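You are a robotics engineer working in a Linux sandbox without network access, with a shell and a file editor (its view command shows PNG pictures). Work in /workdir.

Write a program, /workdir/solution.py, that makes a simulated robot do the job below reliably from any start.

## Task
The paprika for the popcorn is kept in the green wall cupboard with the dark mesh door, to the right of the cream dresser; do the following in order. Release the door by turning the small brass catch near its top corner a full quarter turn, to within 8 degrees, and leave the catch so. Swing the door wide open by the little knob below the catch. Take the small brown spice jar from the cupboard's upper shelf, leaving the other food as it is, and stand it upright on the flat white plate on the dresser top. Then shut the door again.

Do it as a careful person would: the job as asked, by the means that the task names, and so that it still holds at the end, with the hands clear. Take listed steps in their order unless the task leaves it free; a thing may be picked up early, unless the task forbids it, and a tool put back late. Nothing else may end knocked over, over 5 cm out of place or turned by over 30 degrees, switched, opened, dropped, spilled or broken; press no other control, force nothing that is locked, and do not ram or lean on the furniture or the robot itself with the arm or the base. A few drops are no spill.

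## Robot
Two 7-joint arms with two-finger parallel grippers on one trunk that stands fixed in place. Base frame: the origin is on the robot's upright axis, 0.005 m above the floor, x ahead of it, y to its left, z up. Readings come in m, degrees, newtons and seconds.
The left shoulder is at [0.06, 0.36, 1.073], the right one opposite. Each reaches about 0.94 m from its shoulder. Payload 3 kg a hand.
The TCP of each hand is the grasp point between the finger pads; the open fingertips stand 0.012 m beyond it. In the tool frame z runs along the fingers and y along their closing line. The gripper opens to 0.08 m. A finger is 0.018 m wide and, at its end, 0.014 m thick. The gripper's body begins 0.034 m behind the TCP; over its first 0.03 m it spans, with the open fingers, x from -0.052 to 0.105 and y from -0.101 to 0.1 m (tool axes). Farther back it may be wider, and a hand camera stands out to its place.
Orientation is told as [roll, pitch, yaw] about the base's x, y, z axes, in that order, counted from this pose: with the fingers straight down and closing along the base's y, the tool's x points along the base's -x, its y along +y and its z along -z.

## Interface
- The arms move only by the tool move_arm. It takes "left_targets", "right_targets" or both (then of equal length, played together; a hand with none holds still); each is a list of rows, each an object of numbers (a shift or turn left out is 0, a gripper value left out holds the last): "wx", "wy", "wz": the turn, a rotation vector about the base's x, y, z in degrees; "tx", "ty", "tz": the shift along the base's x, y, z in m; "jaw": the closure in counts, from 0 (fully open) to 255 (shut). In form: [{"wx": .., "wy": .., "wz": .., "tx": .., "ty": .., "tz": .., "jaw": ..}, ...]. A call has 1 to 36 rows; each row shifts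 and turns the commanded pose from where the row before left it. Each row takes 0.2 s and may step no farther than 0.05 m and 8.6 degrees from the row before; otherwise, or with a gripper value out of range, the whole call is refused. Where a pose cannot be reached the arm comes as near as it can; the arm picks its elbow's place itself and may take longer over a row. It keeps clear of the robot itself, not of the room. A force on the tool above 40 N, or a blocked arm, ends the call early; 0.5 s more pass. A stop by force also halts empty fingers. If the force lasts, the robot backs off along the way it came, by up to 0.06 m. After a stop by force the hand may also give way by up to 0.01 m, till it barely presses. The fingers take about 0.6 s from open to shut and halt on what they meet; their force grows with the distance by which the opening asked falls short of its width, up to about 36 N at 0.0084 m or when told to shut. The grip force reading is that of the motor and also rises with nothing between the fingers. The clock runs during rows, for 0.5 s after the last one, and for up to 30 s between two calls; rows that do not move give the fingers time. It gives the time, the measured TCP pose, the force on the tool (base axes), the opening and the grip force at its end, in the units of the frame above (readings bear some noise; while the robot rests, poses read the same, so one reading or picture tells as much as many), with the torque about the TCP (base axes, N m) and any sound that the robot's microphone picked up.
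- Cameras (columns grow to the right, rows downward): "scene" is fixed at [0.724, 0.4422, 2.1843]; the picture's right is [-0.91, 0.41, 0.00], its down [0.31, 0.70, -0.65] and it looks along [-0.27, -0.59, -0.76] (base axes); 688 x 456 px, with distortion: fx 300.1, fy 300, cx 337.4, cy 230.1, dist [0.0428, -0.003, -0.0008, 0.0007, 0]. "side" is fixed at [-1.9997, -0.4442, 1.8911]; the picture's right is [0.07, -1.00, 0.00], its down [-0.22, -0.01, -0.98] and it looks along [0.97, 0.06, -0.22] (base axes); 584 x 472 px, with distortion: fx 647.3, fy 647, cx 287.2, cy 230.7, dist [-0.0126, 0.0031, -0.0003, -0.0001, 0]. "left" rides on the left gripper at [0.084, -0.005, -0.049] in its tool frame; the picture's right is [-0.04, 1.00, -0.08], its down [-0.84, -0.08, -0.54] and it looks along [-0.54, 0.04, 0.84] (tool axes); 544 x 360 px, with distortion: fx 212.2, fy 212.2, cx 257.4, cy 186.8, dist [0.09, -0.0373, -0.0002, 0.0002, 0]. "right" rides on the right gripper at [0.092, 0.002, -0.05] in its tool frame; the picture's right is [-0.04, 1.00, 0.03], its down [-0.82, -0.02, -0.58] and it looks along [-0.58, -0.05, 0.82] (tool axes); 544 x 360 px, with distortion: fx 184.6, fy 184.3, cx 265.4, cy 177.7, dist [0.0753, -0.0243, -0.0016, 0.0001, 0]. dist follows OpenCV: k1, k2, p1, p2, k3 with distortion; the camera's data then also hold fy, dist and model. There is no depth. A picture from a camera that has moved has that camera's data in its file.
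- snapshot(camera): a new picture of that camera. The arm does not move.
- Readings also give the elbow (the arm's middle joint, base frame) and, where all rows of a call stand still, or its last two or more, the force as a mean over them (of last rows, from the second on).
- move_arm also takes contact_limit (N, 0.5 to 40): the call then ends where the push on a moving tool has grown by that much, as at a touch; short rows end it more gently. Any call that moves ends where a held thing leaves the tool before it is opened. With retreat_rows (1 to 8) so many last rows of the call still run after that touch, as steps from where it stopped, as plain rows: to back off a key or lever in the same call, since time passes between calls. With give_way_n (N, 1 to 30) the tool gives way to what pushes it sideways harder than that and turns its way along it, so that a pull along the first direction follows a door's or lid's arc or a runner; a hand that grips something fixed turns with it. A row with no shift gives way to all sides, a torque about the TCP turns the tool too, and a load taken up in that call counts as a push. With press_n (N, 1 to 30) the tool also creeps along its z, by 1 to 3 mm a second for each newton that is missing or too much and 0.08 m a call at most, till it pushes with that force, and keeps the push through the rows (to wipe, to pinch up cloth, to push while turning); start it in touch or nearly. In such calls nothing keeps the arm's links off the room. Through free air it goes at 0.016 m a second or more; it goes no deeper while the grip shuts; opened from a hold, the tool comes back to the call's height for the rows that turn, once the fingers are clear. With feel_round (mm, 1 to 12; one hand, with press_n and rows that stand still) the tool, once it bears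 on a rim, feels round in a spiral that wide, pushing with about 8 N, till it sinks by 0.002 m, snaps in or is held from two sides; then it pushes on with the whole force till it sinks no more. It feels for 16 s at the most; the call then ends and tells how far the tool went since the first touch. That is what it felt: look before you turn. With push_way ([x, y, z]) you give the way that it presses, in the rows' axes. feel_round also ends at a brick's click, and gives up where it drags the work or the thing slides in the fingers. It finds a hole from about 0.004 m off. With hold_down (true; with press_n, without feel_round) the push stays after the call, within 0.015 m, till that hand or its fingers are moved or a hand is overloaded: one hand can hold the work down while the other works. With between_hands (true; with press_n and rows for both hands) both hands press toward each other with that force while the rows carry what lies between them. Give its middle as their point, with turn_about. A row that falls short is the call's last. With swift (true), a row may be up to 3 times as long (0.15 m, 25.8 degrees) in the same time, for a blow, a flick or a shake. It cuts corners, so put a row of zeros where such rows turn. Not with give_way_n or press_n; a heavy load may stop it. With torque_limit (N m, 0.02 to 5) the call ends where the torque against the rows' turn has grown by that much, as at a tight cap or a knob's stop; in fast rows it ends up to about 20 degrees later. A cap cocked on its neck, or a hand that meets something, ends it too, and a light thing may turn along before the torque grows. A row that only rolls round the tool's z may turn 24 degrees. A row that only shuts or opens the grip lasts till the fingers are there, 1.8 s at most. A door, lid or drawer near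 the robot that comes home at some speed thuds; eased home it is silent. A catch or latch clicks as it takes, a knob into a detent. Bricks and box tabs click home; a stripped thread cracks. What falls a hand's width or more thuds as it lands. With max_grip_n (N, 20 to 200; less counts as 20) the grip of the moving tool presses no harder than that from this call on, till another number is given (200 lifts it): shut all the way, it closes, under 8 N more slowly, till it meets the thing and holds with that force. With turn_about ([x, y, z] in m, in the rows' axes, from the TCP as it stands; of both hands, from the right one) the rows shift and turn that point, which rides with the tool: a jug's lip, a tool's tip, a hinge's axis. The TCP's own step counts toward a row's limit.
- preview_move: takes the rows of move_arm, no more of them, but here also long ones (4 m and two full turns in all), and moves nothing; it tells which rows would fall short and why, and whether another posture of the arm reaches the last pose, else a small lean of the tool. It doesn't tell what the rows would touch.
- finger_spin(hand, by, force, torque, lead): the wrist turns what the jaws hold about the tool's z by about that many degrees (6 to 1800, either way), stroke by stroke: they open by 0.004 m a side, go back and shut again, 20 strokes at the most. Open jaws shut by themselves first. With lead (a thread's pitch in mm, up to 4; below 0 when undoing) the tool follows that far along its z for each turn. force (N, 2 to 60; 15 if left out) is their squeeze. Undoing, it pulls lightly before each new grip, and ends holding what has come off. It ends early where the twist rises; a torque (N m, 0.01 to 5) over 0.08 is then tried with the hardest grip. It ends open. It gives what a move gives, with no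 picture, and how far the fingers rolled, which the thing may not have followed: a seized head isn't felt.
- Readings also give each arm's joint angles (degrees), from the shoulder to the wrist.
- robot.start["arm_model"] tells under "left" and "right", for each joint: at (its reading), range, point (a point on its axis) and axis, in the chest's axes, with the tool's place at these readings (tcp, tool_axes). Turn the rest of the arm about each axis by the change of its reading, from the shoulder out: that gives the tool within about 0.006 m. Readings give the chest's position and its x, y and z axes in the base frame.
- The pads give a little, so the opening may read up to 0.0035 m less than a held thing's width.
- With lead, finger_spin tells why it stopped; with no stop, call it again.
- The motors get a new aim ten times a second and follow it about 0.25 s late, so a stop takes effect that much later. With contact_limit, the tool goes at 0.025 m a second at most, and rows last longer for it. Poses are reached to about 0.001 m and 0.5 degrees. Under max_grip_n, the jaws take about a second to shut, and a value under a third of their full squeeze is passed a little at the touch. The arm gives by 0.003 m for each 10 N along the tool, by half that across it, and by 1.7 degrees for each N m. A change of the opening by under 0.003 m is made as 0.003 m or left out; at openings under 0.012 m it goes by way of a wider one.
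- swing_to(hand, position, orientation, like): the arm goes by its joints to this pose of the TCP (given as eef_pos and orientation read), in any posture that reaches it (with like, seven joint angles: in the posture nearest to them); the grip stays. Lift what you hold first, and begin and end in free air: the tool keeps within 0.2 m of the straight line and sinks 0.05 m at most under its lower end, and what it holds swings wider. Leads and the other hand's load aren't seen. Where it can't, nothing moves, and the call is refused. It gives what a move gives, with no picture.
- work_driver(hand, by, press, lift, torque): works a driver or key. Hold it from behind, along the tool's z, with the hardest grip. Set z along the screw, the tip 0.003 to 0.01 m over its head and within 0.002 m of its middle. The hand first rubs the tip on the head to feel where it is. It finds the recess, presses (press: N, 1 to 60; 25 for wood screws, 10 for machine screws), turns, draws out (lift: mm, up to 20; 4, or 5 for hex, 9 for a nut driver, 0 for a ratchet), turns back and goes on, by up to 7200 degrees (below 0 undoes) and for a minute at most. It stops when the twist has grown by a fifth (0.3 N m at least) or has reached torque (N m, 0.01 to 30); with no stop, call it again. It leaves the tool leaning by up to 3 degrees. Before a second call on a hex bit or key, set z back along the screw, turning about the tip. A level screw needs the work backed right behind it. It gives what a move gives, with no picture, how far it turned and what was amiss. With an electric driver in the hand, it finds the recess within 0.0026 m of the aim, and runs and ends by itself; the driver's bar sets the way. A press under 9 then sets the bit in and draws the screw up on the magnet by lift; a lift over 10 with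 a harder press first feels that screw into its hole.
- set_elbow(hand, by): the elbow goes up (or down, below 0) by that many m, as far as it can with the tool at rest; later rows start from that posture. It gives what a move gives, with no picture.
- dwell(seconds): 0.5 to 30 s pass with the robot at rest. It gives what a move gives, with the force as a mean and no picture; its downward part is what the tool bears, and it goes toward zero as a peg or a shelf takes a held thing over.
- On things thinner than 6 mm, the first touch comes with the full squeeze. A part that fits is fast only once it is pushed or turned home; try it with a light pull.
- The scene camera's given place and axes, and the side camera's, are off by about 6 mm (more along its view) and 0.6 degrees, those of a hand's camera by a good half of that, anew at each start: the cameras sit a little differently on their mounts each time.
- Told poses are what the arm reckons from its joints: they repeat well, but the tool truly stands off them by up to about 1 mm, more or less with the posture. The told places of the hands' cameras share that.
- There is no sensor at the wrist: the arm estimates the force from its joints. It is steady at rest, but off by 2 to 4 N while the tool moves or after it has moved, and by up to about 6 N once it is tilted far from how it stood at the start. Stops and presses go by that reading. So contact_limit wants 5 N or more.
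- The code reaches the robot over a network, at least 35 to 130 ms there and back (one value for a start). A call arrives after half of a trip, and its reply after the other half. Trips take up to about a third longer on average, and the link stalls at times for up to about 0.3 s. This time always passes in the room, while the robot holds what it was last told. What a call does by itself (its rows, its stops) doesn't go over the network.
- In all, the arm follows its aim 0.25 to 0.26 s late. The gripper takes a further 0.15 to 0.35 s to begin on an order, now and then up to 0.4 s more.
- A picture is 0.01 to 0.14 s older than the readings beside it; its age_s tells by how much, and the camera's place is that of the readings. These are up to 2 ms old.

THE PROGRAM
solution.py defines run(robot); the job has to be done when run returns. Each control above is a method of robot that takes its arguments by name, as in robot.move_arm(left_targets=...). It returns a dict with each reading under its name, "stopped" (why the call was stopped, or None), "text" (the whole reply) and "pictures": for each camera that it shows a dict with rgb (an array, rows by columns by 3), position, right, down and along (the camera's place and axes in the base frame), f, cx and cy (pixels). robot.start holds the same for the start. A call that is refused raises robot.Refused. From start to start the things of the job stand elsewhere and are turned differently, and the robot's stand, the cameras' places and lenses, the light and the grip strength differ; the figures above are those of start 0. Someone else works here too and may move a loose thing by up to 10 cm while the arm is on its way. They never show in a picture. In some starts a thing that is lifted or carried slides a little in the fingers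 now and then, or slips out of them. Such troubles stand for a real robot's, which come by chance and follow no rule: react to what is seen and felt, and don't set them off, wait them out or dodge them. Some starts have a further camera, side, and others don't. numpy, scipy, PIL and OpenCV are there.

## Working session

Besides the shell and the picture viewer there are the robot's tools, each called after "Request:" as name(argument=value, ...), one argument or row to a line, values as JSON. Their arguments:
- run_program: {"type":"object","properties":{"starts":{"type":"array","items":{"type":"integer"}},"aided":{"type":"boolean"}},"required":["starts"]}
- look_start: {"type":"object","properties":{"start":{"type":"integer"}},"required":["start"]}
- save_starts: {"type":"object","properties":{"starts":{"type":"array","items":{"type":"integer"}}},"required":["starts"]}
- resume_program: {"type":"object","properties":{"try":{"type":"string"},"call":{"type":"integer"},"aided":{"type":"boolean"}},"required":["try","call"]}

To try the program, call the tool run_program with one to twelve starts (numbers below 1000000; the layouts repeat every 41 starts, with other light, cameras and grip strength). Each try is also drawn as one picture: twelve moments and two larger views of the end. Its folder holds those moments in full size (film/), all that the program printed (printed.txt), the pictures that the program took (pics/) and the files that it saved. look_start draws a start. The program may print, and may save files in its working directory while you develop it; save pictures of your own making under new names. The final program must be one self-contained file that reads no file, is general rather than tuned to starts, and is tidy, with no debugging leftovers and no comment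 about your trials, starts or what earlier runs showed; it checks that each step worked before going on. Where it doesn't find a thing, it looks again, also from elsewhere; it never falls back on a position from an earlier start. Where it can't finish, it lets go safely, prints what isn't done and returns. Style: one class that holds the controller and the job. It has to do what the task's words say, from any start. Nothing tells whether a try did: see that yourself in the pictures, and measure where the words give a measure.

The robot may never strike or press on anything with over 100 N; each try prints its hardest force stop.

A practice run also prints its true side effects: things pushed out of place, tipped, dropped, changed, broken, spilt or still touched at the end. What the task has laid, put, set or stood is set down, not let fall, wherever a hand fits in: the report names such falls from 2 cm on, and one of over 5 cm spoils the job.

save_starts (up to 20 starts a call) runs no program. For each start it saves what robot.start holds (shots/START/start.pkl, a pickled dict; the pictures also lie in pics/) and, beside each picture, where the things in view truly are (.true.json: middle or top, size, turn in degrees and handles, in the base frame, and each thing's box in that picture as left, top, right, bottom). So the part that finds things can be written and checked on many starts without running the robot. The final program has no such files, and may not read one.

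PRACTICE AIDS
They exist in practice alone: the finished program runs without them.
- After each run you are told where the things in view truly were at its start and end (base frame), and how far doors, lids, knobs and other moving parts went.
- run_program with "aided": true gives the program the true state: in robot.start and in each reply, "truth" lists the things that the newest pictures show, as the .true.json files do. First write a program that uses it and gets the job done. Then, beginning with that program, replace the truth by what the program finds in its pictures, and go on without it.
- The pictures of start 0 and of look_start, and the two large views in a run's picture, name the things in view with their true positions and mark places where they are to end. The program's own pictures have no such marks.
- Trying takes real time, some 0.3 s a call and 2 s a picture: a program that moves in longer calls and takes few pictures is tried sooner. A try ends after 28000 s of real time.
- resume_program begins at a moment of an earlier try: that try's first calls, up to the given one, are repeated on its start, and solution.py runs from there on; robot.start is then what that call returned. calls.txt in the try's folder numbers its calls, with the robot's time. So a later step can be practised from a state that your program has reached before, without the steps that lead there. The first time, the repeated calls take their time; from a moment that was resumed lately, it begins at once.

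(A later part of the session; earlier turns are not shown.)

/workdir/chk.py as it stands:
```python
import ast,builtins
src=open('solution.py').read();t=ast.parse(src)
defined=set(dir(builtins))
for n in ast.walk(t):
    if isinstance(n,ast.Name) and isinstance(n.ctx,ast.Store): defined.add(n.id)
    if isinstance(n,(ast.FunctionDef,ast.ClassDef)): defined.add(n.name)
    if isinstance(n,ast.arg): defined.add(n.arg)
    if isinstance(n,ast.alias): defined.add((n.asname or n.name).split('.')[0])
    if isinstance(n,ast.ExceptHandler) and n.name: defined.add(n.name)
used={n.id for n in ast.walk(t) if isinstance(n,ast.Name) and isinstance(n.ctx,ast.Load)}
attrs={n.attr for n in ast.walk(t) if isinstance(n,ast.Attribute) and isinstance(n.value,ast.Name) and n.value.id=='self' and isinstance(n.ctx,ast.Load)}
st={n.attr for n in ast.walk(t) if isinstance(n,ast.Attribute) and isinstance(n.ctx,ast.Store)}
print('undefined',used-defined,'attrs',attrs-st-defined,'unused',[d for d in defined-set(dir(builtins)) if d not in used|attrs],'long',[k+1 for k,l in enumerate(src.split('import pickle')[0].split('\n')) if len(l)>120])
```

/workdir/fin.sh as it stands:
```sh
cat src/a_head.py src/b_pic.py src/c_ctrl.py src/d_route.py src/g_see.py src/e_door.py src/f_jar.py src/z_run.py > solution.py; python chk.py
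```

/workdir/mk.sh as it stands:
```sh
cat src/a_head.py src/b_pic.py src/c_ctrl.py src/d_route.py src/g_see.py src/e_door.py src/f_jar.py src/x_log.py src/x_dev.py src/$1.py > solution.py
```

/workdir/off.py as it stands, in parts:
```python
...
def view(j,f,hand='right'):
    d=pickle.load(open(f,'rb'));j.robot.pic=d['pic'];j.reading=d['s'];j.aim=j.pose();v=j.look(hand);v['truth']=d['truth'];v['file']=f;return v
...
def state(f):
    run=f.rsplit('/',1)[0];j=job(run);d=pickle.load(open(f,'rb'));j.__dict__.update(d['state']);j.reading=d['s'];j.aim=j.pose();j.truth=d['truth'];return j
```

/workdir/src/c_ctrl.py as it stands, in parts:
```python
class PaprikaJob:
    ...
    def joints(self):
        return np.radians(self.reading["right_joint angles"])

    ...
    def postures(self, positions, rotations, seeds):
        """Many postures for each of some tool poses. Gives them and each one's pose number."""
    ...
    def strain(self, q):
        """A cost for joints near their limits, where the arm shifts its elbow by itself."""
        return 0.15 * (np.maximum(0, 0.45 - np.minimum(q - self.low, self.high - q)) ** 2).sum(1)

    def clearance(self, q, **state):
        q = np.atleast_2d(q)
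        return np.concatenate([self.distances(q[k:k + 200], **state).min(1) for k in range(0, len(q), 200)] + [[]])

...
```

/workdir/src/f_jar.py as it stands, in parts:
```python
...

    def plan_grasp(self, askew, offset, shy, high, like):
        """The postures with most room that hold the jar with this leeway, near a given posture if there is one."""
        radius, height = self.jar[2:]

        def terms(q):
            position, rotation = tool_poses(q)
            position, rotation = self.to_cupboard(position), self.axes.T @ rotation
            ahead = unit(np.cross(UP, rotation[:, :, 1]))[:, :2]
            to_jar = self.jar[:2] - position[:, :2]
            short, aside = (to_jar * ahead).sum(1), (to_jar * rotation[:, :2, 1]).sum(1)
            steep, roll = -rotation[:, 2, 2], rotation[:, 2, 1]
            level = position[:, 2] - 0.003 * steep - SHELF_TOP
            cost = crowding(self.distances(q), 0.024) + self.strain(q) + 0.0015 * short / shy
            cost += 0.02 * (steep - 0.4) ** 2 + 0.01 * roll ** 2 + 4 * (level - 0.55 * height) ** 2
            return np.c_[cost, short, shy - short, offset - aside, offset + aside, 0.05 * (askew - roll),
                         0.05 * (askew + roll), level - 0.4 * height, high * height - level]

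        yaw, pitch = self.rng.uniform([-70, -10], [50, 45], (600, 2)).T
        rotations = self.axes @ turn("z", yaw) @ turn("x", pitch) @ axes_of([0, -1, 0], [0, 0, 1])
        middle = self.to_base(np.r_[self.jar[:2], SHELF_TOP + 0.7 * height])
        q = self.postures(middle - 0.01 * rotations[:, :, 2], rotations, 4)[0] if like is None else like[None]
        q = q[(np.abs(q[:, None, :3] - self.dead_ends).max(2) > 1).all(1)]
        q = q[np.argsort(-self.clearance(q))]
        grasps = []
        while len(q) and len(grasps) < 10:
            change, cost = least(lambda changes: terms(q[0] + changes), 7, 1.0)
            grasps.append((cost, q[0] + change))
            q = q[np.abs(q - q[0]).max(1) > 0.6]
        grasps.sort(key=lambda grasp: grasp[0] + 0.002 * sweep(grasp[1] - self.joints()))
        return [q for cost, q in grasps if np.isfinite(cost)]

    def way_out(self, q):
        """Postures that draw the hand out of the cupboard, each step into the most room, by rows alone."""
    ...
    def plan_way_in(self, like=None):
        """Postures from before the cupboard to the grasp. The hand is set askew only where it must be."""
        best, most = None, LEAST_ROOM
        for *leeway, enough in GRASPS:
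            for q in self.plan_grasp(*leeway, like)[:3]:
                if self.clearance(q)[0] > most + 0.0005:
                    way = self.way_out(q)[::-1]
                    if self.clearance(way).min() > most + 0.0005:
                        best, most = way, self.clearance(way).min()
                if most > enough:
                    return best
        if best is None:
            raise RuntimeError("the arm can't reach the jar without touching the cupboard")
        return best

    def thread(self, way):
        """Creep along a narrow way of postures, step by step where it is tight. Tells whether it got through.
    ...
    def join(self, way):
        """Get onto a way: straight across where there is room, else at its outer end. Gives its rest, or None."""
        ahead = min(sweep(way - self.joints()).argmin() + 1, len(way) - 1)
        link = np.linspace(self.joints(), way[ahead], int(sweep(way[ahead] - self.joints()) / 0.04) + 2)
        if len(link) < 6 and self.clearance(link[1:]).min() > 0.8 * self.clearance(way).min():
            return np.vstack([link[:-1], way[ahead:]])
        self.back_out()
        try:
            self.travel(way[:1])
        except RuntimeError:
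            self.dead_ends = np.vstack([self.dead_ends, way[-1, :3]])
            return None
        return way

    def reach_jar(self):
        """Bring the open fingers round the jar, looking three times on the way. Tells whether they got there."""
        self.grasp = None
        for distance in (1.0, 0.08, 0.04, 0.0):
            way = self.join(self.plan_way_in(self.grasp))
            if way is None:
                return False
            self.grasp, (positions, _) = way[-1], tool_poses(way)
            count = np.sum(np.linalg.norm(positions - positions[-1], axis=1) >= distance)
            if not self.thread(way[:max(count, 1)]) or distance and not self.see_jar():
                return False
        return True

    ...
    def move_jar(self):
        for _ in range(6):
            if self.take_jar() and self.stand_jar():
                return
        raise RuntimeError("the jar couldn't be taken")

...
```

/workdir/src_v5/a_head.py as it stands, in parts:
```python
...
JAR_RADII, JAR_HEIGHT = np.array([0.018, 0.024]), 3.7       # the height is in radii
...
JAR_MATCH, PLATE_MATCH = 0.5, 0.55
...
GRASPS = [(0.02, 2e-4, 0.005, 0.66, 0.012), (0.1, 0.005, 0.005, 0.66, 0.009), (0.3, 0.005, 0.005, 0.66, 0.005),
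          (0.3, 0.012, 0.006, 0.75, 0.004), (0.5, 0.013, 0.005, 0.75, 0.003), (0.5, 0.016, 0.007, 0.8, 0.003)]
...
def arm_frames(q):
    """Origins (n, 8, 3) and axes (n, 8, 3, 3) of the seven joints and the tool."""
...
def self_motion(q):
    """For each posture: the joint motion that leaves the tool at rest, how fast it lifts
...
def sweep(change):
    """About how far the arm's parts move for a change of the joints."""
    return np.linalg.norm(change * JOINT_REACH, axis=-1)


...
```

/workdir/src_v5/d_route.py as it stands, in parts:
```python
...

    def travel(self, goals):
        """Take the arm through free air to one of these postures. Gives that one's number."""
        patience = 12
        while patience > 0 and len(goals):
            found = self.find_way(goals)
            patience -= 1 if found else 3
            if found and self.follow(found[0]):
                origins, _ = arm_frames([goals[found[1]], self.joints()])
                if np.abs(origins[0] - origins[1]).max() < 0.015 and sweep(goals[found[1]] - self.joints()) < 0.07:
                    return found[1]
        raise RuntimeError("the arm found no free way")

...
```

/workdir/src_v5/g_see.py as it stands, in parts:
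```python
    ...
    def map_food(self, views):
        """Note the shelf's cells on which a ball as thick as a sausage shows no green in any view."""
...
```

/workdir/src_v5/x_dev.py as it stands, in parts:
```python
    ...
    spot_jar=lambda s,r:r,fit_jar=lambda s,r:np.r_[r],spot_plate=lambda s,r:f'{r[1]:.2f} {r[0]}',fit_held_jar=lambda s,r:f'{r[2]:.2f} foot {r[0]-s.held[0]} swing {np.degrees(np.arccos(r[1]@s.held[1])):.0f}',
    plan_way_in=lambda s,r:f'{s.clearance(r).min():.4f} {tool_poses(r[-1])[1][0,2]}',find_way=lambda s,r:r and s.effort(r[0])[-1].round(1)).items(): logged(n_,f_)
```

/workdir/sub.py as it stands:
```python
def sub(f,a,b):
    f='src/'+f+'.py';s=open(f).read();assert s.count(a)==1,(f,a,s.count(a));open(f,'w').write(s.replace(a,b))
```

```bash
cd /workdir && export OMP_NUM_THREADS=1 OPENBLAS_NUM_THREADS=1 && sh fin.sh && ls runs/073_start25/*.pkl && cat > q57.py <<'E'
from lay import *
fs=sorted(glob.glob('runs/073_start25/snap*S.pkl'))
j=state(fs[1])
vs=[view(j,f) for f in fs[:2]]
j.jar=np.r_[0.1864,-0.0588,.0197,.0197*3.7]
j.map_food(vs)
print(np.degrees([j.low,j.high]).round(),np.degrees(j.joints()).round())
for rep in range(3):
    g=j.plan_grasp(*GRASPS[0][:4],None)
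    for q in g[:6]:
        w=j.way_out(q);print(rep,j.clearance(q)[0].round(4),j.clearance(w).min().round(4),np.degrees(q).round().tolist(),np.degrees(w[-1]).round().tolist(),j.strain(w[[0,-1]]).round(4),[x[0].round(3) for x in self_motion(w[-1])[1:]])
E
python q57.py
```

```text
undefined set() attrs set() unused ['__init__', '_', 'run'] long []
runs/073_start25/log.pkl
runs/073_start25/snap00V.pkl
runs/073_start25/snap01V.pkl
runs/073_start25/snap02V.pkl
runs/073_start25/snap03C.pkl
runs/073_start25/snap04C.pkl
runs/073_start25/snap05A.pkl
runs/073_start25/snap06A.pkl
runs/073_start25/snap07S.pkl
runs/073_start25/snap08S.pkl
runs/073_start25/snap09S.pkl
runs/073_start25/snap10S.pkl
runs/073_start25/snap11S.pkl
runs/073_start25/snap12S.pkl
runs/073_start25/snap13J.pkl
runs/073_start25/snap14A.pkl
runs/073_start25/snap15A.pkl
runs/073_start25/snap16W.pkl
[[-164.  -99. -164.    6. -164.  -33. -209.]
 [ 164.   99.  164.  174.  164.  179.  119.]] [-95. -46.  30. 124. -71.  15. -91.]
0 0.0194 0.0194 [1.0, 53.0, -114.0, 51.0, 26.0, 96.0, -135.0] [16.0, 63.0, -128.0, 64.0, 22.0, 99.0, -122.0] [0. 0.] [np.float64(0.068), np.float64(0.088)]
0 0.0194 0.0194 [144.0, -74.0, -3.0, 48.0, 111.0, 126.0, -145.0] [147.0, -83.0, -14.0, 64.0, 99.0, 134.0, -139.0] [0.001 0.008] [np.float64(0.018), np.float64(0.1)]
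0 0.0194 0.0194 [143.0, -75.0, -3.0, 48.0, 111.0, 126.0, -145.0] [147.0, -83.0, -14.0, 64.0, 99.0, 134.0, -139.0] [0.001 0.008] [np.float64(0.018), np.float64(0.101)]
0 0.0105 0.0105 [-123.0, -27.0, 51.0, 97.0, 32.0, 46.0, -192.0] [-119.0, -46.0, 45.0, 104.0, 35.0, 54.0, -176.0] [0.004 0.   ] [np.float64(0.07), np.float64(0.163)]
0 0.01 0.01 [-146.0, -31.0, 75.0, 80.0, -16.0, 67.0, -125.0] [-131.0, -46.0, 63.0, 89.0, -20.0, 73.0, -119.0] [0.003 0.   ] [np.float64(0.089), np.float64(0.124)]
0 0.0106 0.0106 [57.0, 27.0, -129.0, 96.0, 32.0, 46.0, -192.0] [60.0, 46.0, -133.0, 101.0, 33.0, 57.0, -172.0] [0.004 0.   ] [np.float64(0.072), np.float64(0.157)]
1 0.0207 0.0207 [-11.0, 62.0, -133.0, 44.0, 52.0, 107.0, -140.0] [4.0, 72.0, -144.0, 60.0, 48.0, 111.0, -130.0] [0.    0.002] [np.float64(0.043), np.float64(0.086)]
1 0.0201 0.0201 [-6.0, 58.0, -123.0, 47.0, 39.0, 102.0, -137.0] [9.0, 68.0, -136.0, 61.0, 34.0, 104.0, -125.0] [0. 0.] [np.float64(0.055), np.float64(0.085)]
1 0.0179 0.0179 [-7.0, 66.0, -136.0, 55.0, 54.0, 101.0, -147.0] [7.0, 71.0, -144.0, 65.0, 53.0, 107.0, -137.0] [0.    0.002] [np.float64(0.049), np.float64(0.1)]
1 0.0195 0.0195 [144.0, -74.0, -3.0, 48.0, 111.0, 126.0, -145.0] [147.0, -83.0, -14.0, 64.0, 99.0, 134.0, -139.0] [0.001 0.008] [np.float64(0.018), np.float64(0.1)]
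1 0.0106 0.0106 [-123.0, -27.0, 51.0, 97.0, 32.0, 46.0, -192.0] [-119.0, -46.0, 45.0, 104.0, 35.0, 54.0, -176.0] [0.004 0.   ] [np.float64(0.07), np.float64(0.163)]
1 0.0104 0.0104 [-123.0, -27.0, 51.0, 97.0, 32.0, 45.0, -192.0] [-118.0, -46.0, 45.0, 104.0, 34.0, 54.0, -176.0] [0.003 0.   ] [np.float64(0.069), np.float64(0.163)]
2 0.0211 0.0211 [-14.0, 63.0, -138.0, 43.0, 57.0, 109.0, -140.0] [1.0, 72.0, -147.0, 60.0, 54.0, 113.0, -131.0] [0.    0.004] [np.float64(0.039), np.float64(0.087)]
2 0.0205 0.0205 [-10.0, 61.0, -130.0, 45.0, 48.0, 105.0, -139.0] [5.0, 71.0, -142.0, 60.0, 43.0, 109.0, -128.0] [0.    0.001] [np.float64(0.046), np.float64(0.086)]
2 0.0195 0.0195 [144.0, -74.0, -3.0, 48.0, 110.0, 126.0, -145.0] [147.0, -83.0, -14.0, 64.0, 98.0, 134.0, -138.0] [0.001 0.008] [np.float64(0.018), np.float64(0.1)]
2 0.0194 0.0194 [143.0, -74.0, -3.0, 48.0, 111.0, 126.0, -145.0] [147.0, -83.0, -14.0, 64.0, 99.0, 134.0, -139.0] [0.001 0.008] [np.float64(0.018), np.float64(0.101)]
2 0.0105 0.0105 [-123.0, -27.0, 51.0, 97.0, 32.0, 45.0, -192.0] [-118.0, -46.0, 45.0, 104.0, 35.0, 53.0, -176.0] [0.004 0.   ] [np.float64(0.07), np.float64(0.163)]
2 0.0106 0.0106 [-123.0, -27.0, 51.0, 97.0, 32.0, 46.0, -192.0] [-119.0, -46.0, 45.0, 104.0, 35.0, 54.0, -176.0] [0.004 0.   ] [np.float64(0.07), np.float64(0.163)]
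```

```bash
cd /workdir && export OMP_NUM_THREADS=1 OPENBLAS_NUM_THREADS=1 && python - <<'E'
from sub import sub
sub('d_route','''    def travel(self, goals):
        """Take the arm through free air to one of these postures. Gives that one's number."""
        patience = 12
''','''    def travel(self, goals, leniency=0.0):
        """Take the arm through free air to one of these postures. Gives that one's number.

        Near its limits the arm strays from a posture. With leniency, each new try may end farther off.
        """
        patience, slack = 12, 1.0
''')
sub('d_route','''                origins, _ = arm_frames([goals[found[1]], self.joints()])
                if np.abs(origins[0] - origins[1]).max() < 0.015 and sweep(goals[found[1]] - self.joints()) < 0.07:
                    return found[1]
''','''                goal, real = goals[found[1]], self.joints()
                origins, _ = arm_frames([goal, real])
                if np.abs(origins[0] - origins[1]).max() < 0.015 * slack and sweep(goal - real) < 0.07 * slack:
                    return found[1]
                slack += leniency
''')
sub('f_jar','''        q = self.postures(middle - 0.01 * rotations[:, :, 2], rotations, 4)[0] if like is None else like[None]
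        q = q[(np.abs(q[:, None, :3] - self.dead_ends).max(2) > 1).all(1)]
        q = q[np.argsort(-self.clearance(q))]
        grasps = []
''','''        q = self.postures(middle - 0.01 * rotations[:, :, 2], rotations, 4)[0]
        q = q[(np.abs(q[:, None, :3] - self.dead_ends).max(2) > 1).all(1)]
        return q[np.argsort(-self.clearance(q))]
@@@''')
s=open('src/f_jar.py').read()
a=s.index('        yaw, pitch = self.rng.uniform');b=s.index('@@@')
body=s[a:b]
s=s[:a]+'        q, grasps = self.rough_grasps() if like is None else like[None], []\n'+s[b+3:]
s=s.replace('    def plan_grasp(','    def rough_grasps(self):\n        """Many postures with the hand about at the jar, those with the most room first."""\n'+body+'\n    def plan_grasp(')
open('src/f_jar.py','w').write(s)
sub('f_jar','''        """Postures from before the cupboard to the grasp. The hand is set askew only where it must be."""''','''        """Postures from before the cupboard to the grasp, or None. The hand is set askew only where it must be."""''')
sub('f_jar','''            raise RuntimeError("the arm can't reach the jar without touching the cupboard")
''','''            self.dead_ends = self.dead_ends[:0]
''')
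sub('f_jar','''            way = self.join(self.plan_way_in(self.grasp))
            if way is None:
''','''            way = self.plan_way_in(self.grasp)
            if way is not None:
                way = self.join(way)
            if way is None:
''')
sub('f_jar','''            self.travel(way[:1])
        except''','''            self.travel(way[:1], 0.4)
        except''')
sub('f_jar','''        self.travel(way[:1])
        if self.thread(way):''','''        self.travel(way[:1], 0.4)
        if self.thread(way):''')
sub('f_jar','''        raise RuntimeError("the jar couldn't be taken")''','''        raise RuntimeError("the arm can't reach the jar without touching the cupboard" if self.jar_size is None
                           else "the jar didn't stay in the fingers")''')
E
sh fin.sh; sed -n 1,50p src/f_jar.py; grep -n "def look_from" -A25 src/g_see.py
```

```text
undefined set() attrs set() unused ['run', '__init__', '_'] long []

    # ---------------------------------------------------------------- taking the jar

    def rough_grasps(self):
        """Many postures with the hand about at the jar, those with the most room first."""
        yaw, pitch = self.rng.uniform([-70, -10], [50, 45], (600, 2)).T
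        rotations = self.axes @ turn("z", yaw) @ turn("x", pitch) @ axes_of([0, -1, 0], [0, 0, 1])
        middle = self.to_base(np.r_[self.jar[:2], SHELF_TOP + 0.7 * height])
        q = self.postures(middle - 0.01 * rotations[:, :, 2], rotations, 4)[0]
        q = q[(np.abs(q[:, None, :3] - self.dead_ends).max(2) > 1).all(1)]
        return q[np.argsort(-self.clearance(q))]

    def plan_grasp(self, askew, offset, shy, high, like):
        """The postures with most room that hold the jar with this leeway, near a given posture if there is one."""
        radius, height = self.jar[2:]

        def terms(q):
            position, rotation = tool_poses(q)
            position, rotation = self.to_cupboard(position), self.axes.T @ rotation
            ahead = unit(np.cross(UP, rotation[:, :, 1]))[:, :2]
            to_jar = self.jar[:2] - position[:, :2]
            short, aside = (to_jar * ahead).sum(1), (to_jar * rotation[:, :2, 1]).sum(1)
            steep, roll = -rotation[:, 2, 2], rotation[:, 2, 1]
            level = position[:, 2] - 0.003 * steep - SHELF_TOP
            cost = crowding(self.distances(q), 0.024) + self.strain(q) + 0.0015 * short / shy
            cost += 0.02 * (steep - 0.4) ** 2 + 0.01 * roll ** 2 + 4 * (level - 0.55 * height) ** 2
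            return np.c_[cost, short, shy - short, offset - aside, offset + aside, 0.05 * (askew - roll),
                         0.05 * (askew + roll), level - 0.4 * height, high * height - level]

        q, grasps = self.rough_grasps() if like is None else like[None], []
        while len(q) and len(grasps) < 10:
            change, cost = least(lambda changes: terms(q[0] + changes), 7, 1.0)
            grasps.append((cost, q[0] + change))
            q = q[np.abs(q - q[0]).max(1) > 0.6]
        grasps.sort(key=lambda grasp: grasp[0] + 0.002 * sweep(grasp[1] - self.joints()))
        return [q for cost, q in grasps if np.isfinite(cost)]

    def way_out(self, q):
        """Postures that draw the hand out of the cupboard, each step into the most room, by rows alone."""
        def from_jar(q):
            points, radii = self.bulk(q)
            return cylinder_distance(self.to_cupboard(points), self.jar) - radii

        def terms(changes):
            q = way[-1] + changes @ free
            position, rotation = tool_poses(q)
            step = (position - before[0]) @ self.axes
            tilt = ((rotation[:, 2] - upright) ** 2).sum(1)
            cost = crowding(self.distances(q), 0.05) + self.strain(q) + 0.03 * tilt
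            cost += 0.25 * (changes ** 2).sum(1) + 4 * (step ** 2).sum(1)
22:    def look_from(self, eye, target, up=(0, 0, 1)):
23-        """Bring the hand's camera to a place and look at another. Gives a list of one view, or of none."""
24-        heading = axes_of(target - eye, up) @ turn("z", 90) @ self.camera[1].T
25-        rotation = axes_of(heading[:, 2], heading[:, 0])
26-        return [self.look()] if self.go_to(eye - rotation @ self.camera[0], rotation) else []
27-
28-    def best_of(self, score, low, high, count):
29-        """The row of numbers between low and high that scores best, and its score."""
30-        rows = self.rng.uniform(low, high, (count, len(low)))
31-        scores = np.concatenate([score(part) for part in np.array_split(rows, count // 1000 + 1)])
32-        for spread in np.geomspace(0.05, 0.002, 25):
33-            best = np.argsort(-scores)[:30]
34-            first, second, third = rows[self.rng.choice(best, (3, 120))]
35-            jitter = self.rng.normal(0, spread, first.shape) * np.subtract(high, low)
36-            young = np.clip(first + self.rng.random((120, 1)) * (jitter + second - third), low, high)
37-            rows, scores = np.vstack([rows[best], young]), np.r_[scores[best], score(young)]
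38-        return rows[scores.argmax()], scores.max()
39-
40-    # ---------------------------------------------------------------- finding the cupboard
41-
42-    def spot_door(self, view):
43-        """Search a view for the shut door: a green frame, lighter than its mesh and than the wall."""
44-        edges = np.array([*DOOR_EDGES[:3], POST_EDGE, *MESH_EDGES])
45-        pairs = np.linspace(edges[:, 0], edges[:, 1], 10, axis=1) + np.multiply.outer([0.011, -0.011], edges[:, 2:])
46-
47-        def score(places):
```

```bash
cd /workdir && export OMP_NUM_THREADS=1 OPENBLAS_NUM_THREADS=1 && python - <<'E'
from sub import sub
sub('f_jar','SHELF_TOP + 0.7 * height])','SHELF_TOP + 0.7 * self.jar[3]])')
sub('f_jar','''        radius, height = self.jar[2:]

        def terms(q):''','''        height = self.jar[3]

        def terms(q):''')
E
sh fin.sh; python -m pyflakes solution.py 2>&1 | head; python q57.py | head -3; sh mk.sh x_t6; sed -i "s/plan_way_in=lambda s,r:f'{s.clearance(r).min():.4f} {tool_poses(r\[-1\])\[1\]\[0,2\]}'/plan_way_in=lambda s,r:r is not None and f'{s.clearance(r).min():.4f} {tool_poses(r[-1])[1][0,2]} {np.degrees(r[0]).round()}'/" src/x_dev.py; sh mk.sh x_t6; grep -n "plan_way_in=" solution.py
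```

```text
undefined set() attrs set() unused ['run', '__init__', '_'] long []
python3.13: No module named pyflakes
[[-164.  -99. -164.    6. -164.  -33. -209.]
 [ 164.   99.  164.  174.  164.  179.  119.]] [-95. -46.  30. 124. -71.  15. -91.]
0 0.0194 0.0194 [1.0, 53.0, -114.0, 51.0, 26.0, 96.0, -135.0] [16.0, 63.0, -128.0, 64.0, 22.0, 99.0, -122.0] [0. 0.] [np.float64(0.068), np.float64(0.088)]
1555:    plan_way_in=lambda s,r:r is not None and f'{s.clearance(r).min():.4f} {tool_poses(r[-1])[1][0,2]} {np.degrees(r[0]).round()}',find_way=lambda s,r:r and s.effort(r[0])[-1].round(1)).items(): logged(n_,f_)
```

Request:
run_program(
  starts=[25,80,13],
  aided=true,
)

```text
start 25: the program ran to its end; ended at 446 s after 174 calls; force stops 0; side effects: none; picture: runs/074_start25/film.png
truly, at the start (base frame, m): meat safe catch middle [0.608, -0.781, 1.497], turned to -0.0 degrees (shut 0.0, open 90.0); meat safe door middle [0.412, -0.805, 1.417], turned to 0.0 degrees (shut 0.0, open 105.0); spice jar middle [0.404, -0.855, 1.462], turned 120.0 degrees; enamel plate middle [0.616, 0.097, 0.867], turned 1.0 degrees; cheese wheel middle [0.314, -0.904, 1.249], turned 150.0 degrees; grater crank middle [0.63, 0.477, 0.945], turned to 0.0 degrees (shut 0.0, open 360.0); mould drawer middle [0.892, 0.05, 1.313], slid to 0.0 (shut 0.0, open 0.122)
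truly, at the end (base frame, m): meat safe catch middle [0.623, -0.781, 1.513], turned to 90.0 degrees (shut 0.0, open 90.0); meat safe door middle [0.412, -0.805, 1.417], turned to -0.0 degrees (shut 0.0, open 105.0); spice jar middle [0.613, 0.095, 0.898], turned -143.0 degrees; enamel plate middle [0.616, 0.097, 0.867], turned 1.0 degrees; dry salami middle [0.537, -0.878, 1.446], turned 149.0 degrees; grater crank middle [0.63, 0.477, 0.945], turned to 0.0 degrees (shut 0.0, open 360.0); dry salami middle [0.506, -0.982, 1.446], turned -179.0 degrees; ham sandwich middle [0.529, -0.92, 1.23]; tea ball drawer middle [0.903, -0.627, 1.313], slid to 0.0 (shut 0.0, open 0.122); cheese wheel middle [0.314, -0.904, 1.249], turned 150.0 degrees; napkin ring drawer middle [0.901, -0.514, 1.313], slid to 0.0 (shut 0.0, open 0.122); mould drawer middle [0.892, 0.05, 1.313], slid to 0.0 (shut 0.0, open 0.122)
truly, parts that move: meat safe catch turns from 0 (shut) to 90 (open) degrees: -0 at the start, -0 to 90 on the way, 90 at the end; meat safe door turns from 0 (shut) to 105 (open) degrees: 0 at the start, 0 to 105 on the way, -0 at the end; grater crank turns from 0 (shut) to 360 (open) degrees: 0 at the start, 0 to 0 on the way, 0 at the end; mould drawer slides from 0 (shut) to 122 (open) mm: 0 at the start, 0 to 0 on the way, 0 at the end; dial scale pan slides from 0 (shut) to 30 (open) mm: 0 at the start, 0 to 0 on the way, 0 at the end; tea ball drawer slides from 0 (shut) to 122 (open) mm: 0 at the start, 0 to 0 on the way, 0 at the end; napkin ring drawer slides from 0 (shut) to 122 (open) mm: 0 at the start, 0 to 0 on the way, 0 at the end; calendar weekday dial turns from 0 (shut) to 270 (open) degrees: 85.9 at the start, 85.9 to 85.9 on the way, 85.9 at the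 end

start 80: the program ran to its end; ended at 505 s after 200 calls; force stops 0; side effects: none; picture: runs/074_start80/film.png
truly, at the start (base frame, m): meat safe catch middle [0.655, -0.781, 1.494], turned to -0.0 degrees (shut 0.0, open 90.0); meat safe door middle [0.459, -0.798, 1.414], turned to 0.0 degrees (shut 0.0, open 105.0); spice jar middle [0.306, -0.937, 1.462], turned 46.0 degrees; enamel plate middle [0.698, 0.096, 0.864], turned -1.0 degrees; cheese wheel middle [0.351, -0.905, 1.248], turned 137.0 degrees; grater crank middle [0.728, 0.476, 0.942], turned to 0.0 degrees (shut 0.0, open 360.0); sandwich press lid middle [-0.067, -0.77, 0.937], turned to -0.0 degrees (shut 0.0, open 100.0)
truly, at the end (base frame, m): meat safe catch middle [0.67, -0.782, 1.509], turned to 90.0 degrees (shut 0.0, open 90.0); meat safe door middle [0.459, -0.798, 1.414], turned to -0.0 degrees (shut 0.0, open 105.0); spice jar middle [0.306, -0.937, 1.462], turned 46.0 degrees; enamel plate middle [0.698, 0.096, 0.864], turned -1.0 degrees; dry salami middle [0.536, -0.877, 1.444], turned -162.0 degrees; grater crank middle [0.728, 0.476, 0.942], turned to 0.0 degrees (shut 0.0, open 360.0); dry salami middle [0.546, -0.978, 1.444], turned 179.0 degrees; ham sandwich middle [0.571, -0.916, 1.227]; napkin ring drawer middle [0.959, -0.526, 1.31], slid to 0.0 (shut 0.0, open 0.122); tea ball drawer middle [0.957, -0.638, 1.31], slid to 0.0 (shut 0.0, open 0.122); cheese wheel middle [0.351, -0.905, 1.248], turned 137.0 degrees
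truly, parts that move: meat safe catch turns from 0 (shut) to 90 (open) degrees: -0 at the start, -0 to 90 on the way, 90 at the end; meat safe door turns from 0 (shut) to 105 (open) degrees: 0 at the start, 0 to 105 on the way, -0 at the end; grater crank turns from 0 (shut) to 360 (open) degrees: 0 at the start, 0 to 0 on the way, 0 at the end; sandwich press lid turns from 0 (shut) to 100 (open) degrees: -0 at the start, -0 to -0 on the way, -0 at the end; tea ball drawer slides from 0 (shut) to 122 (open) mm: 0 at the start, 0 to 0 on the way, 0 at the end; napkin ring drawer slides from 0 (shut) to 122 (open) mm: 0 at the start, 0 to 0 on the way, 0 at the end; dial scale pan slides from 0 (shut) to 30 (open) mm: 0 at the start, 0 to 0 on the way, 0 at the end; calendar weekday dial turns from 0 (shut) to 270 (open) degrees: 84 at the start, 84 to 84 on the way, 84 at the end

start 13: the program ran to its end; ended at 297 s after 118 calls; force stops 0; side effects: none; picture: runs/074_start13/film.png
truly, at the start (base frame, m): meat safe catch middle [0.765, -0.735, 1.507], turned to -0.0 degrees (shut 0.0, open 90.0); meat safe door middle [0.573, -0.777, 1.426], turned to 0.0 degrees (shut 0.0, open 105.0); spice jar middle [0.451, -0.957, 1.476], turned -19.0 degrees; enamel plate middle [0.693, 0.14, 0.877], turned 6.0 degrees; grater crank middle [0.672, 0.52, 0.954], turned to 0.0 degrees (shut 0.0, open 360.0); sandwich press lid middle [0.049, -0.819, 0.95], turned to -0.0 degrees (shut 0.0, open 100.0); lard pot middle [0.92, 0.593, 1.444], turned -84.0 degrees; lard pot lid middle [0.92, 0.593, 1.46], turned -84.0 degrees; left shutter middle [0.066, -0.917, 1.657], turned to 146.9 degrees (shut 0.0, open 170.0)
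truly, at the end (base frame, m): meat safe catch middle [0.781, -0.734, 1.522], turned to 90.0 degrees (shut 0.0, open 90.0); meat safe door middle [0.573, -0.777, 1.426], turned to -0.0 degrees (shut 0.0, open 105.0); spice jar middle [0.451, -0.957, 1.476], turned -19.0 degrees; enamel plate middle [0.693, 0.14, 0.877], turned 6.0 degrees; dry salami middle [0.705, -0.848, 1.456], turned 166.0 degrees; grater crank middle [0.672, 0.52, 0.954], turned to 0.0 degrees (shut 0.0, open 360.0); dry salami middle [0.682, -0.938, 1.456], turned -174.0 degrees; napkin ring drawer middle [1.033, -0.442, 1.323], slid to 0.0 (shut 0.0, open 0.122); tea ball drawer middle [1.046, -0.554, 1.323], slid to 0.0 (shut 0.0, open 0.122); ham sandwich middle [0.7, -0.88, 1.24]; lard pot middle [0.92, 0.593, 1.444], turned -84.0 degrees; egg cup drawer middle [1.021, -0.33, 1.323], slid to 0.0 (shut 0.0, open 0.122); lard pot lid middle [0.92, 0.593, 1.46], turned -84.0 degrees
truly, parts that move: meat safe catch turns from 0 (shut) to 90 (open) degrees: -0 at the start, -0 to 90 on the way, 90 at the end; meat safe door turns from 0 (shut) to 105 (open) degrees: 0 at the start, 0 to 105 on the way, -0 at the end; grater crank turns from 0 (shut) to 360 (open) degrees: 0 at the start, 0 to 0 on the way, 0 at the end; sandwich press lid turns from 0 (shut) to 100 (open) degrees: -0 at the start, -0 to -0 on the way, -0 at the end; left shutter turns from 0 (shut) to 170 (open) degrees: 146.9 at the start, 146.9 to 146.9 on the way, 146.9 at the end; tea ball drawer slides from 0 (shut) to 122 (open) mm: 0 at the start, 0 to 0 on the way, 0 at the end; napkin ring drawer slides from 0 (shut) to 122 (open) mm: 0 at the start, 0 to 0 on the way, 0 at the end; popcorn maker switch turns from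 -30 (shut) to 30 (open) degrees: -30 at the start, -30 to -30 on the way, -30 at the end
```

```bash
cd /workdir && grep -H "leant\|Not done" runs/074*/printed.txt | cut -c1-250; for s in 25 80; do echo $s; grep "plan_way_in\|spot_jar\|Not done\|find_way" runs/074_start$s/printed.txt | cut -c1-160 | tr '\n' '|'; done; echo; awk '/^plan_way_in/{f=1} f{print} /^Not done/{exit}' runs/074_start80/printed.txt | sed 's/ T\[.*g0/ g0/' | cut -c1-170 | head -60
```

```text
runs/074_start13/printed.txt:Not done: stand the jar on the plate (the arm can't reach the jar without touching the cupboard).
runs/074_start80/printed.txt:Not done: stand the jar on the plate (the arm can't reach the jar without touching the cupboard).
25
find_way 0.7|find_way 0.2|find_way 2.9|find_way 0.3|find_way 0.1|find_way 3.2|find_way 0.7|spot_jar [ 0.1857 -0.0589  0.0198]|plan_way_in 0.0212 [ 0.7747 -0.02   -0.632 ] [   6.   71. -142.   60.   43.  109. -129.]|find_way 9.1|plan_way_in 0.0194 [ 0.7671 -0.02   -0.6412] [   1.   72. -148.   59.   56.  115. -131.]|plan_way_in 0.0193 [ 0.766  -0.02   -0.6426] [   1.   72. -148.   59.   56.  115. -131.]|plan_way_in 0.0194 [ 0.7635 -0.02   -0.6455] [   1.   72. -148.   59.   57.  115. -131.]|find_way 2.0|spot_jar None|spot_jar [0.4106 0.8876 0.0193]|find_way 11.4|find_way 0.6|80
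find_way 0.8|find_way 1.7|find_way 2.0|find_way 3.1|find_way 0.9|spot_jar [ 0.0442 -0.1533  0.0214]|plan_way_in 0.0015 [ 0.9143 -0.4022  0.0467] [  39.   65. -122.   95.  -25.   63.  -89.]|find_way 6.3|plan_way_in 0.0038 [ 0.9115 -0.4105  0.0246] [  39.   64. -122.   96.  -23.   62.  -90.]|plan_way_in False|spot_jar [ 0.0451 -0.1525  0.0215]|plan_way_in 0.0017 [ 0.9084 -0.4156  0.0457] [  40.   62. -121.   95.  -28.   65.  -87.]|find_way 0.6|plan_way_in 0.0032 [ 0.9189 -0.3944  0.0088] [  39.   64. -122.   95.  -23.   63.  -91.]|plan_way_in False|spot_jar [ 0.0458 -0.1521  0.0215]|plan_way_in 0.0016 [ 0.9215 -0.388   0.0194] [  39.   65. -122.   95.  -23.   64.  -91.]|find_way 0.5|plan_way_in 0.0042 [ 0.9071 -0.4196  0.032 ] [  39.   65. -123.   96.  -23.   62.  -89.]|plan_way_in False|spot_jar [ 0.0455 -0.1525  0.0216]|plan_way_in 0.0015 [ 0.9195 -0.3924  0.0208] [  40.   65. -123.   96.  -23.   62.  -92.]|find_way 0.5|plan_way_in 0.0037 [ 0.9131 -0.4069  0.0255] [  39.   65. -122.   95.  -23.   62.  -90.]|plan_way_in False|spot_jar [ 0.0457 -0.1522  0.0215]|plan_way_in 0.0016 [ 0.9207 -0.3898  0.0176] [  39.   65. -122.   95.  -23.   64.  -91.]|find_way 0.5|plan_way_in 0.0020 [ 0.9199 -0.3917  0.0187] [  39.   65. -122.   95.  -23.   63.  -91.]|plan_way_in False|spot_jar [ 0.0457 -0.1527  0.0217]|plan_way_in 0.0018 [ 0.9198 -0.3917  0.022 ] [  39.   65. -122.   95.  -23.   64.  -91.]|find_way 0.5|plan_way_in 0.0032 [ 0.9178 -0.3971  0.0035] [  38.   66. -123.   96.  -22.   62.  -89.]|plan_way_in False|Not done: stand the jar on the plate (the arm can't reach the jar without touching the cupboard).|find_way 7.0|find_way 0.3|find_way 0.1|find_way 0.5|
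plan_way_in 0.0015 [ 0.9143 -0.4022  0.0467] [  39.   65. -122.   95.  -25.   63.  -89.]
find_way 6.3
  58 move_ [15] t159.0 p[0.6386,-0.3076,1.177] q[-68,-39,71,131,-39,28,-122] F[2.6,0.4,1.6] g0.0801 [90.0, 105.0]
  59 move_ [14] t162.5 p[0.3933,-0.1282,0.854] q[-56,-25,105,153,-33,28,-127] F[0.2,0.5,0.2] g0.0801 [90.0, 105.0]
  60 move_ [14] t166.0 p[0.4219,-0.107,0.9283] q[-35,-29,80,156,-30,18,-109] F[0.6,-0.8,-1.9] g0.0801 [90.0, 105.0]
  61 move_ [14] t169.4 p[0.4733,-0.0812,1.1416] q[-11,-37,46,153,-12,9,-102] F[1.9,-2.2,-1.5] g0.0801 [90.0, 105.0]
  62 move_ [14] t172.8 p[0.3785,0.0277,1.0173] q[20,-13,32,148,1,20,-121] F[1.4,-1.6,1.9] g0.0801 [90.0, 105.0]
  63 move_ [14] t176.2 p[0.3086,0.0009,0.8723] q[25,3,33,158,18,4,-181] F[-0.1,1.4,1.0] g0.0801 [90.0, 105.0]
  64 move_ [14] t179.6 p[0.3279,-0.0198,0.8491] q[41,7,11,159,5,-1,-187] F[0.6,-1.1,0.2] g0.0801 [90.0, 105.0]
  65 move_ [15] t183.2 p[0.3437,-0.0231,0.8216] q[60,14,-9,145,-9,28,-114] F[-0.1,0.6,-0.1] g0.0801 [90.0, 105.0]
  66 move_ [15] t186.8 p[0.2227,-0.0913,0.8451] q[79,2,-10,156,-33,50,-88] F[2.5,2.2,2.1] g0.0801 [90.0, 105.0]
  67 move_ [15] t190.4 p[0.2406,-0.1443,0.9039] q[74,2,-12,147,-18,80,-147] F[1.9,-1.5,1.4] g0.0801 [90.0, 105.0]
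  68 move_ [14] t193.8 p[0.1584,-0.1017,0.9054] q[69,24,-19,132,27,108,-150] F[-0.7,-2.1,0.4] g0.0801 [90.0, 105.0]
  69 move_ [14] t197.2 p[0.4226,-0.0541,0.8511] q[82,24,-40,126,11,56,-106] F[-0.4,-2,0.9] g0.0801 [90.0, 105.0]
  70 set_e [-0.026194306740919156] t198.4 p[0.4221,-0.054,0.8511] q[98,34,-57,126,25,60,-116] F[0.3,-0.7,0.4] g0.0801 [90.0, 105.0]
  71 move_ [15] t202.0 p[0.6527,-0.2326,1.1117] q[96,40,-90,111,10,56,-93] F[1.1,0.5,-0.7] g0.0801 [90.0, 105.0]
  72 move_ [15] t205.8 p[0.5132,-0.6415,1.5373] q[68,48,-128,96,-1,49,-80] F[1.2,-1.6,1.2] g0.0801 [90.0, 105.0]
  73 move_ [14] t209.4 p[0.3994,-0.7311,1.5159] q[39,64,-122,96,-26,63,-89] F[0.5,-1.6,0.3] g0.0801 [90.0, 105.0]
true jar [ 0.0475 -0.1524  0.2674] [-0.1037 -0.0333  0.2053] 0
fit_jar [ 0.0468 -0.1555  0.0216  0.7984]
plan_way_in 0.0038 [ 0.9115 -0.4105  0.0246] [  39.   64. -122.   96.  -23.   62.  -90.]
  75 move_ [3,12] t213.3 p[0.3924,-0.7711,1.5103] q[36,62,-120,95,-25,59,-88] F[1.2,-1.2,3.1] g0.0801 [90.0, 105.0]
  76 move_ [3,12] t215.4 p[0.3843,-0.8069,1.5046] q[32,60,-118,94,-25,56,-87] F[1.1,-0.1,-0.1] g0.0801 [90.0, 105.0]
  77 move_ [3,12] t217.7 p[0.3679,-0.8468,1.5033] q[26,57,-115,91,-25,55,-87] F[2.8,0.3,-0.3] g0.0801 [90.0, 105.0]
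true jar [ 0.0475 -0.1524  0.2674] [-0.0493  0.008   0.1057] 0
fit_jar [ 0.0459 -0.1515  0.0218  0.7912]
plan_way_in False
  79 move_ [4,12] t221.2 p[0.3869,-0.7949,1.5064] q[33,61,-119,94,-24,56,-87] F[-0.8,-2.5,0.5] g0.0801 [90.0, 105.0]
  80 move_ [3,12] t223.3 p[0.3948,-0.7582,1.5132] q[37,63,-121,95,-25,60,-87] F[0.1,-1.7,0.7] g0.0801 [90.0, 105.0]
  81 move_ [2,12] t224.9 p[0.4002,-0.7336,1.5165] q[40,64,-122,96,-25,62,-88] F[0.3,-2.4,0.7] g0.0801 [90.0, 105.0]
  82 move_ [3] t226.1 p[0.4001,-0.7339,1.5166] q[40,64,-122,96,-25,62,-88] F[0.2,-2.6,0.7] g0.0801 [90.0, 105.0]
  83 move_ [7] t228.1 p[0.5524,-0.6938,1.5007] q[52,54,-115,94,-30,46,-112] F[0.6,-2.2,2.6] g0.0801 [90.0, 105.0]
  85 move_ [5] t229.8 p[0.4273,-0.6998,1.4986] q[74,53,-138,122,-34,16,-118] F[0.8,-1.3,2.9] g0.0801 [90.0, 105.0]
fit_jar [ 0.0451 -0.1525  0.0215  0.7827]
spot_jar [ 0.0451 -0.1525  0.0215]
plan_way_in 0.0017 [ 0.9084 -0.4156  0.0457] [  40.   62. -121.   95.  -28.   65.  -87.]
find_way 0.6
  87 move_ [9] t238.5 p[0.4064,-0.7208,1.5257] q[55,59,-129,108,-28,42,-103] F[-0.8,-2.6,0.3] g0.0801 [90.0, 105.0]
  88 move_ [8] t240.7 p[0.3982,-0.7317,1.5149] q[39,65,-122,95,-24,63,-89] F[-0.9,-3.3,0.5] g0.0801 [90.0, 105.0]
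  89 set_e [0.009912394040020752] t241.7 p[0.3981,-0.7324,1.5159] q[40,63,-121,95,-27,64,-88] F[1.7,-1.8,1.7] g0.0801 [90.0, 105.0]
true jar [ 0.0475 -0.1524  0.2674] [-0.1022 -0.0343  0.204 ] 0
fit_jar [ 0.047  -0.1539  0.0215  0.7982]
plan_way_in 0.0032 [ 0.9189 -0.3944  0.0088] [  39.   64. -122.   95.  -23.   63.  -91.]
  91 move_ [3,12] t244.8 p[0.3933,-0.77,1.508] q[37,60,-119,94,-27,61,-88] F[0.6,-2.6,-1.7] g0.0801 [90.0, 105.0]
  92 set_e [-0.009726372851912354] t245.8 p[0.3933,-0.7699,1.5082] q[36,62,-120,94,-24,60,-90] F[-0.1,-0.6,1.2] g0.0801 [90.0, 105.0]
  93 move_ [3,12] t247.9 p[0.3842,-0.806,1.5039] q[32,60,-118,93,-24,57,-89] F[1.2,-1.5,0.9] g0.0801 [90.0, 105.0]
  94 move_ [3,12] t250.4 p[0.3668,-0.8467,1.5026] q[26,57,-116,90,-23,55,-89] F[-0.7,-1.3,0.0] g0.0801 [90.0, 105.0]
true jar [ 0.0475 -0.1524  0.2674] [-0.0481  0.005   0.1056] 0
fit_jar [ 0.0462 -0.151   0.0218  0.8094]
plan_way_in False
  96 move_ [4,12] t254.0 p[0.3873,-0.7938,1.5061] q[33,61,-119,94,-24,58,-88] F[1.5,-2.8,1.2] g0.0801 [90.0, 105.0]
  97 move_ [3,12] t256.1 p[0.3945,-0.7568,1.5123] q[36,64,-121,95,-23,60,-90] F[0,-2.9,-1.3] g0.0801 [90.0, 105.0]
  98 move_ [2,12] t257.7 p[0.4,-0.7325,1.5164] q[39,65,-122,95,-23,62,-90] F[0.3,-2,0.1] g0.0801 [90.0, 105.0]
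  99 move_ [3] t258.9 p[0.3998,-0.7325,1.5165] q[39,65,-122,95,-23,62,-90] F[0.1,-2.3,0.1] g0.0801 [90.0, 105.0]
  100 move_ [7] t260.9 p[0.5527,-0.6941,1.5006] q[51,55,-115,94,-28,45,-113] F[-0.2,-3.1,0.9] g0.0801 [90.0, 105.0]
  102 move_ [5] t262.6 p[0.4263,-0.6992,1.4987] q[74,53,-138,122,-34,16,-118] F[2.1,-2.3,-0.2] g0.0801 [90.0, 105.0]
fit_jar [ 0.0458 -0.1521  0.0215  0.7749]
spot_jar [ 0.0458 -0.1521  0.0215]
plan_way_in 0.0016 [ 0.9215 -0.388   0.0194] [  39.   65. -122.   95.  -23.   64.  -91.]
find_way 0.5
```

```bash
cd /workdir && cat > q58.py <<'E'
import glob,re,numpy as np
num=lambda s:np.array(re.findall(r'-?\d+\.\d*',s),float)
E={0.5:[],0.65:[],1:[]}
for f in sorted(glob.glob('runs/0[4-7]*/printed.txt')):
    L=open(f).read().split('\n');est=None
    for a,b in zip(L,L[1:]):
        if a.startswith('spot_jar [') : est={w:num(a)[:2] for w in E};n=0
        if a.startswith('true jar') and b.startswith('fit_jar') and est:
            t,x=num(a)[:2],num(b)[:2];n+=1
            if np.abs(t-x).max()>.01 or num(b)[3]<.5: continue
            for w in E:
                est[w]=est[w]+(w if np.abs(x-est[w]).max()<.005 else 1)*(x-est[w]);E[w].append(np.r_[n,est[w]-t])
for w,e in E.items():
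    e=np.array(e);print(w,[(n,int((e[:,0]==n).sum()),(1000*np.sqrt((e[e[:,0]==n,1:]**2).mean(0))).round(2).tolist()) for n in(1,2,3)])
E
python q58.py
```

```text
0.5 [(1, 20, [1.09, 1.87]), (2, 18, [1.22, 1.04]), (3, 10, [0.97, 1.33])]
0.65 [(1, 20, [1.0, 1.96]), (2, 18, [1.23, 1.17]), (3, 10, [1.05, 1.44])]
1 [(1, 20, [1.04, 2.24]), (2, 18, [1.43, 1.7]), (3, 10, [1.21, 1.45])]
```

```bash
cd /workdir && export OMP_NUM_THREADS=1 OPENBLAS_NUM_THREADS=1 && python - <<'E'
from sub import sub
sub('g_see','''        if jar is not None and (shown == 1 or not there):
            self.jar = np.r_[jar, JAR_HEIGHT * jar[2]]
''','''        if jar is not None and (shown == 1 or not there):
            change = np.r_[jar, JAR_HEIGHT * jar[2]] - self.jar
            self.jar = self.jar + change * (0.5 if np.abs(change).max() < JAR_SCATTER else 1)
''')
sub('a_head','''JAR_MATCH, PLATE_MATCH = 0.5, 0.55
''','''JAR_MATCH, PLATE_MATCH = 0.5, 0.55
JAR_SCATTER = 0.005                                          # sightings this near each other are averaged
''')
E
sh fin.sh; sh mk.sh x_t6
```

```text
undefined set() attrs set() unused ['run', '__init__', '_'] long []
```

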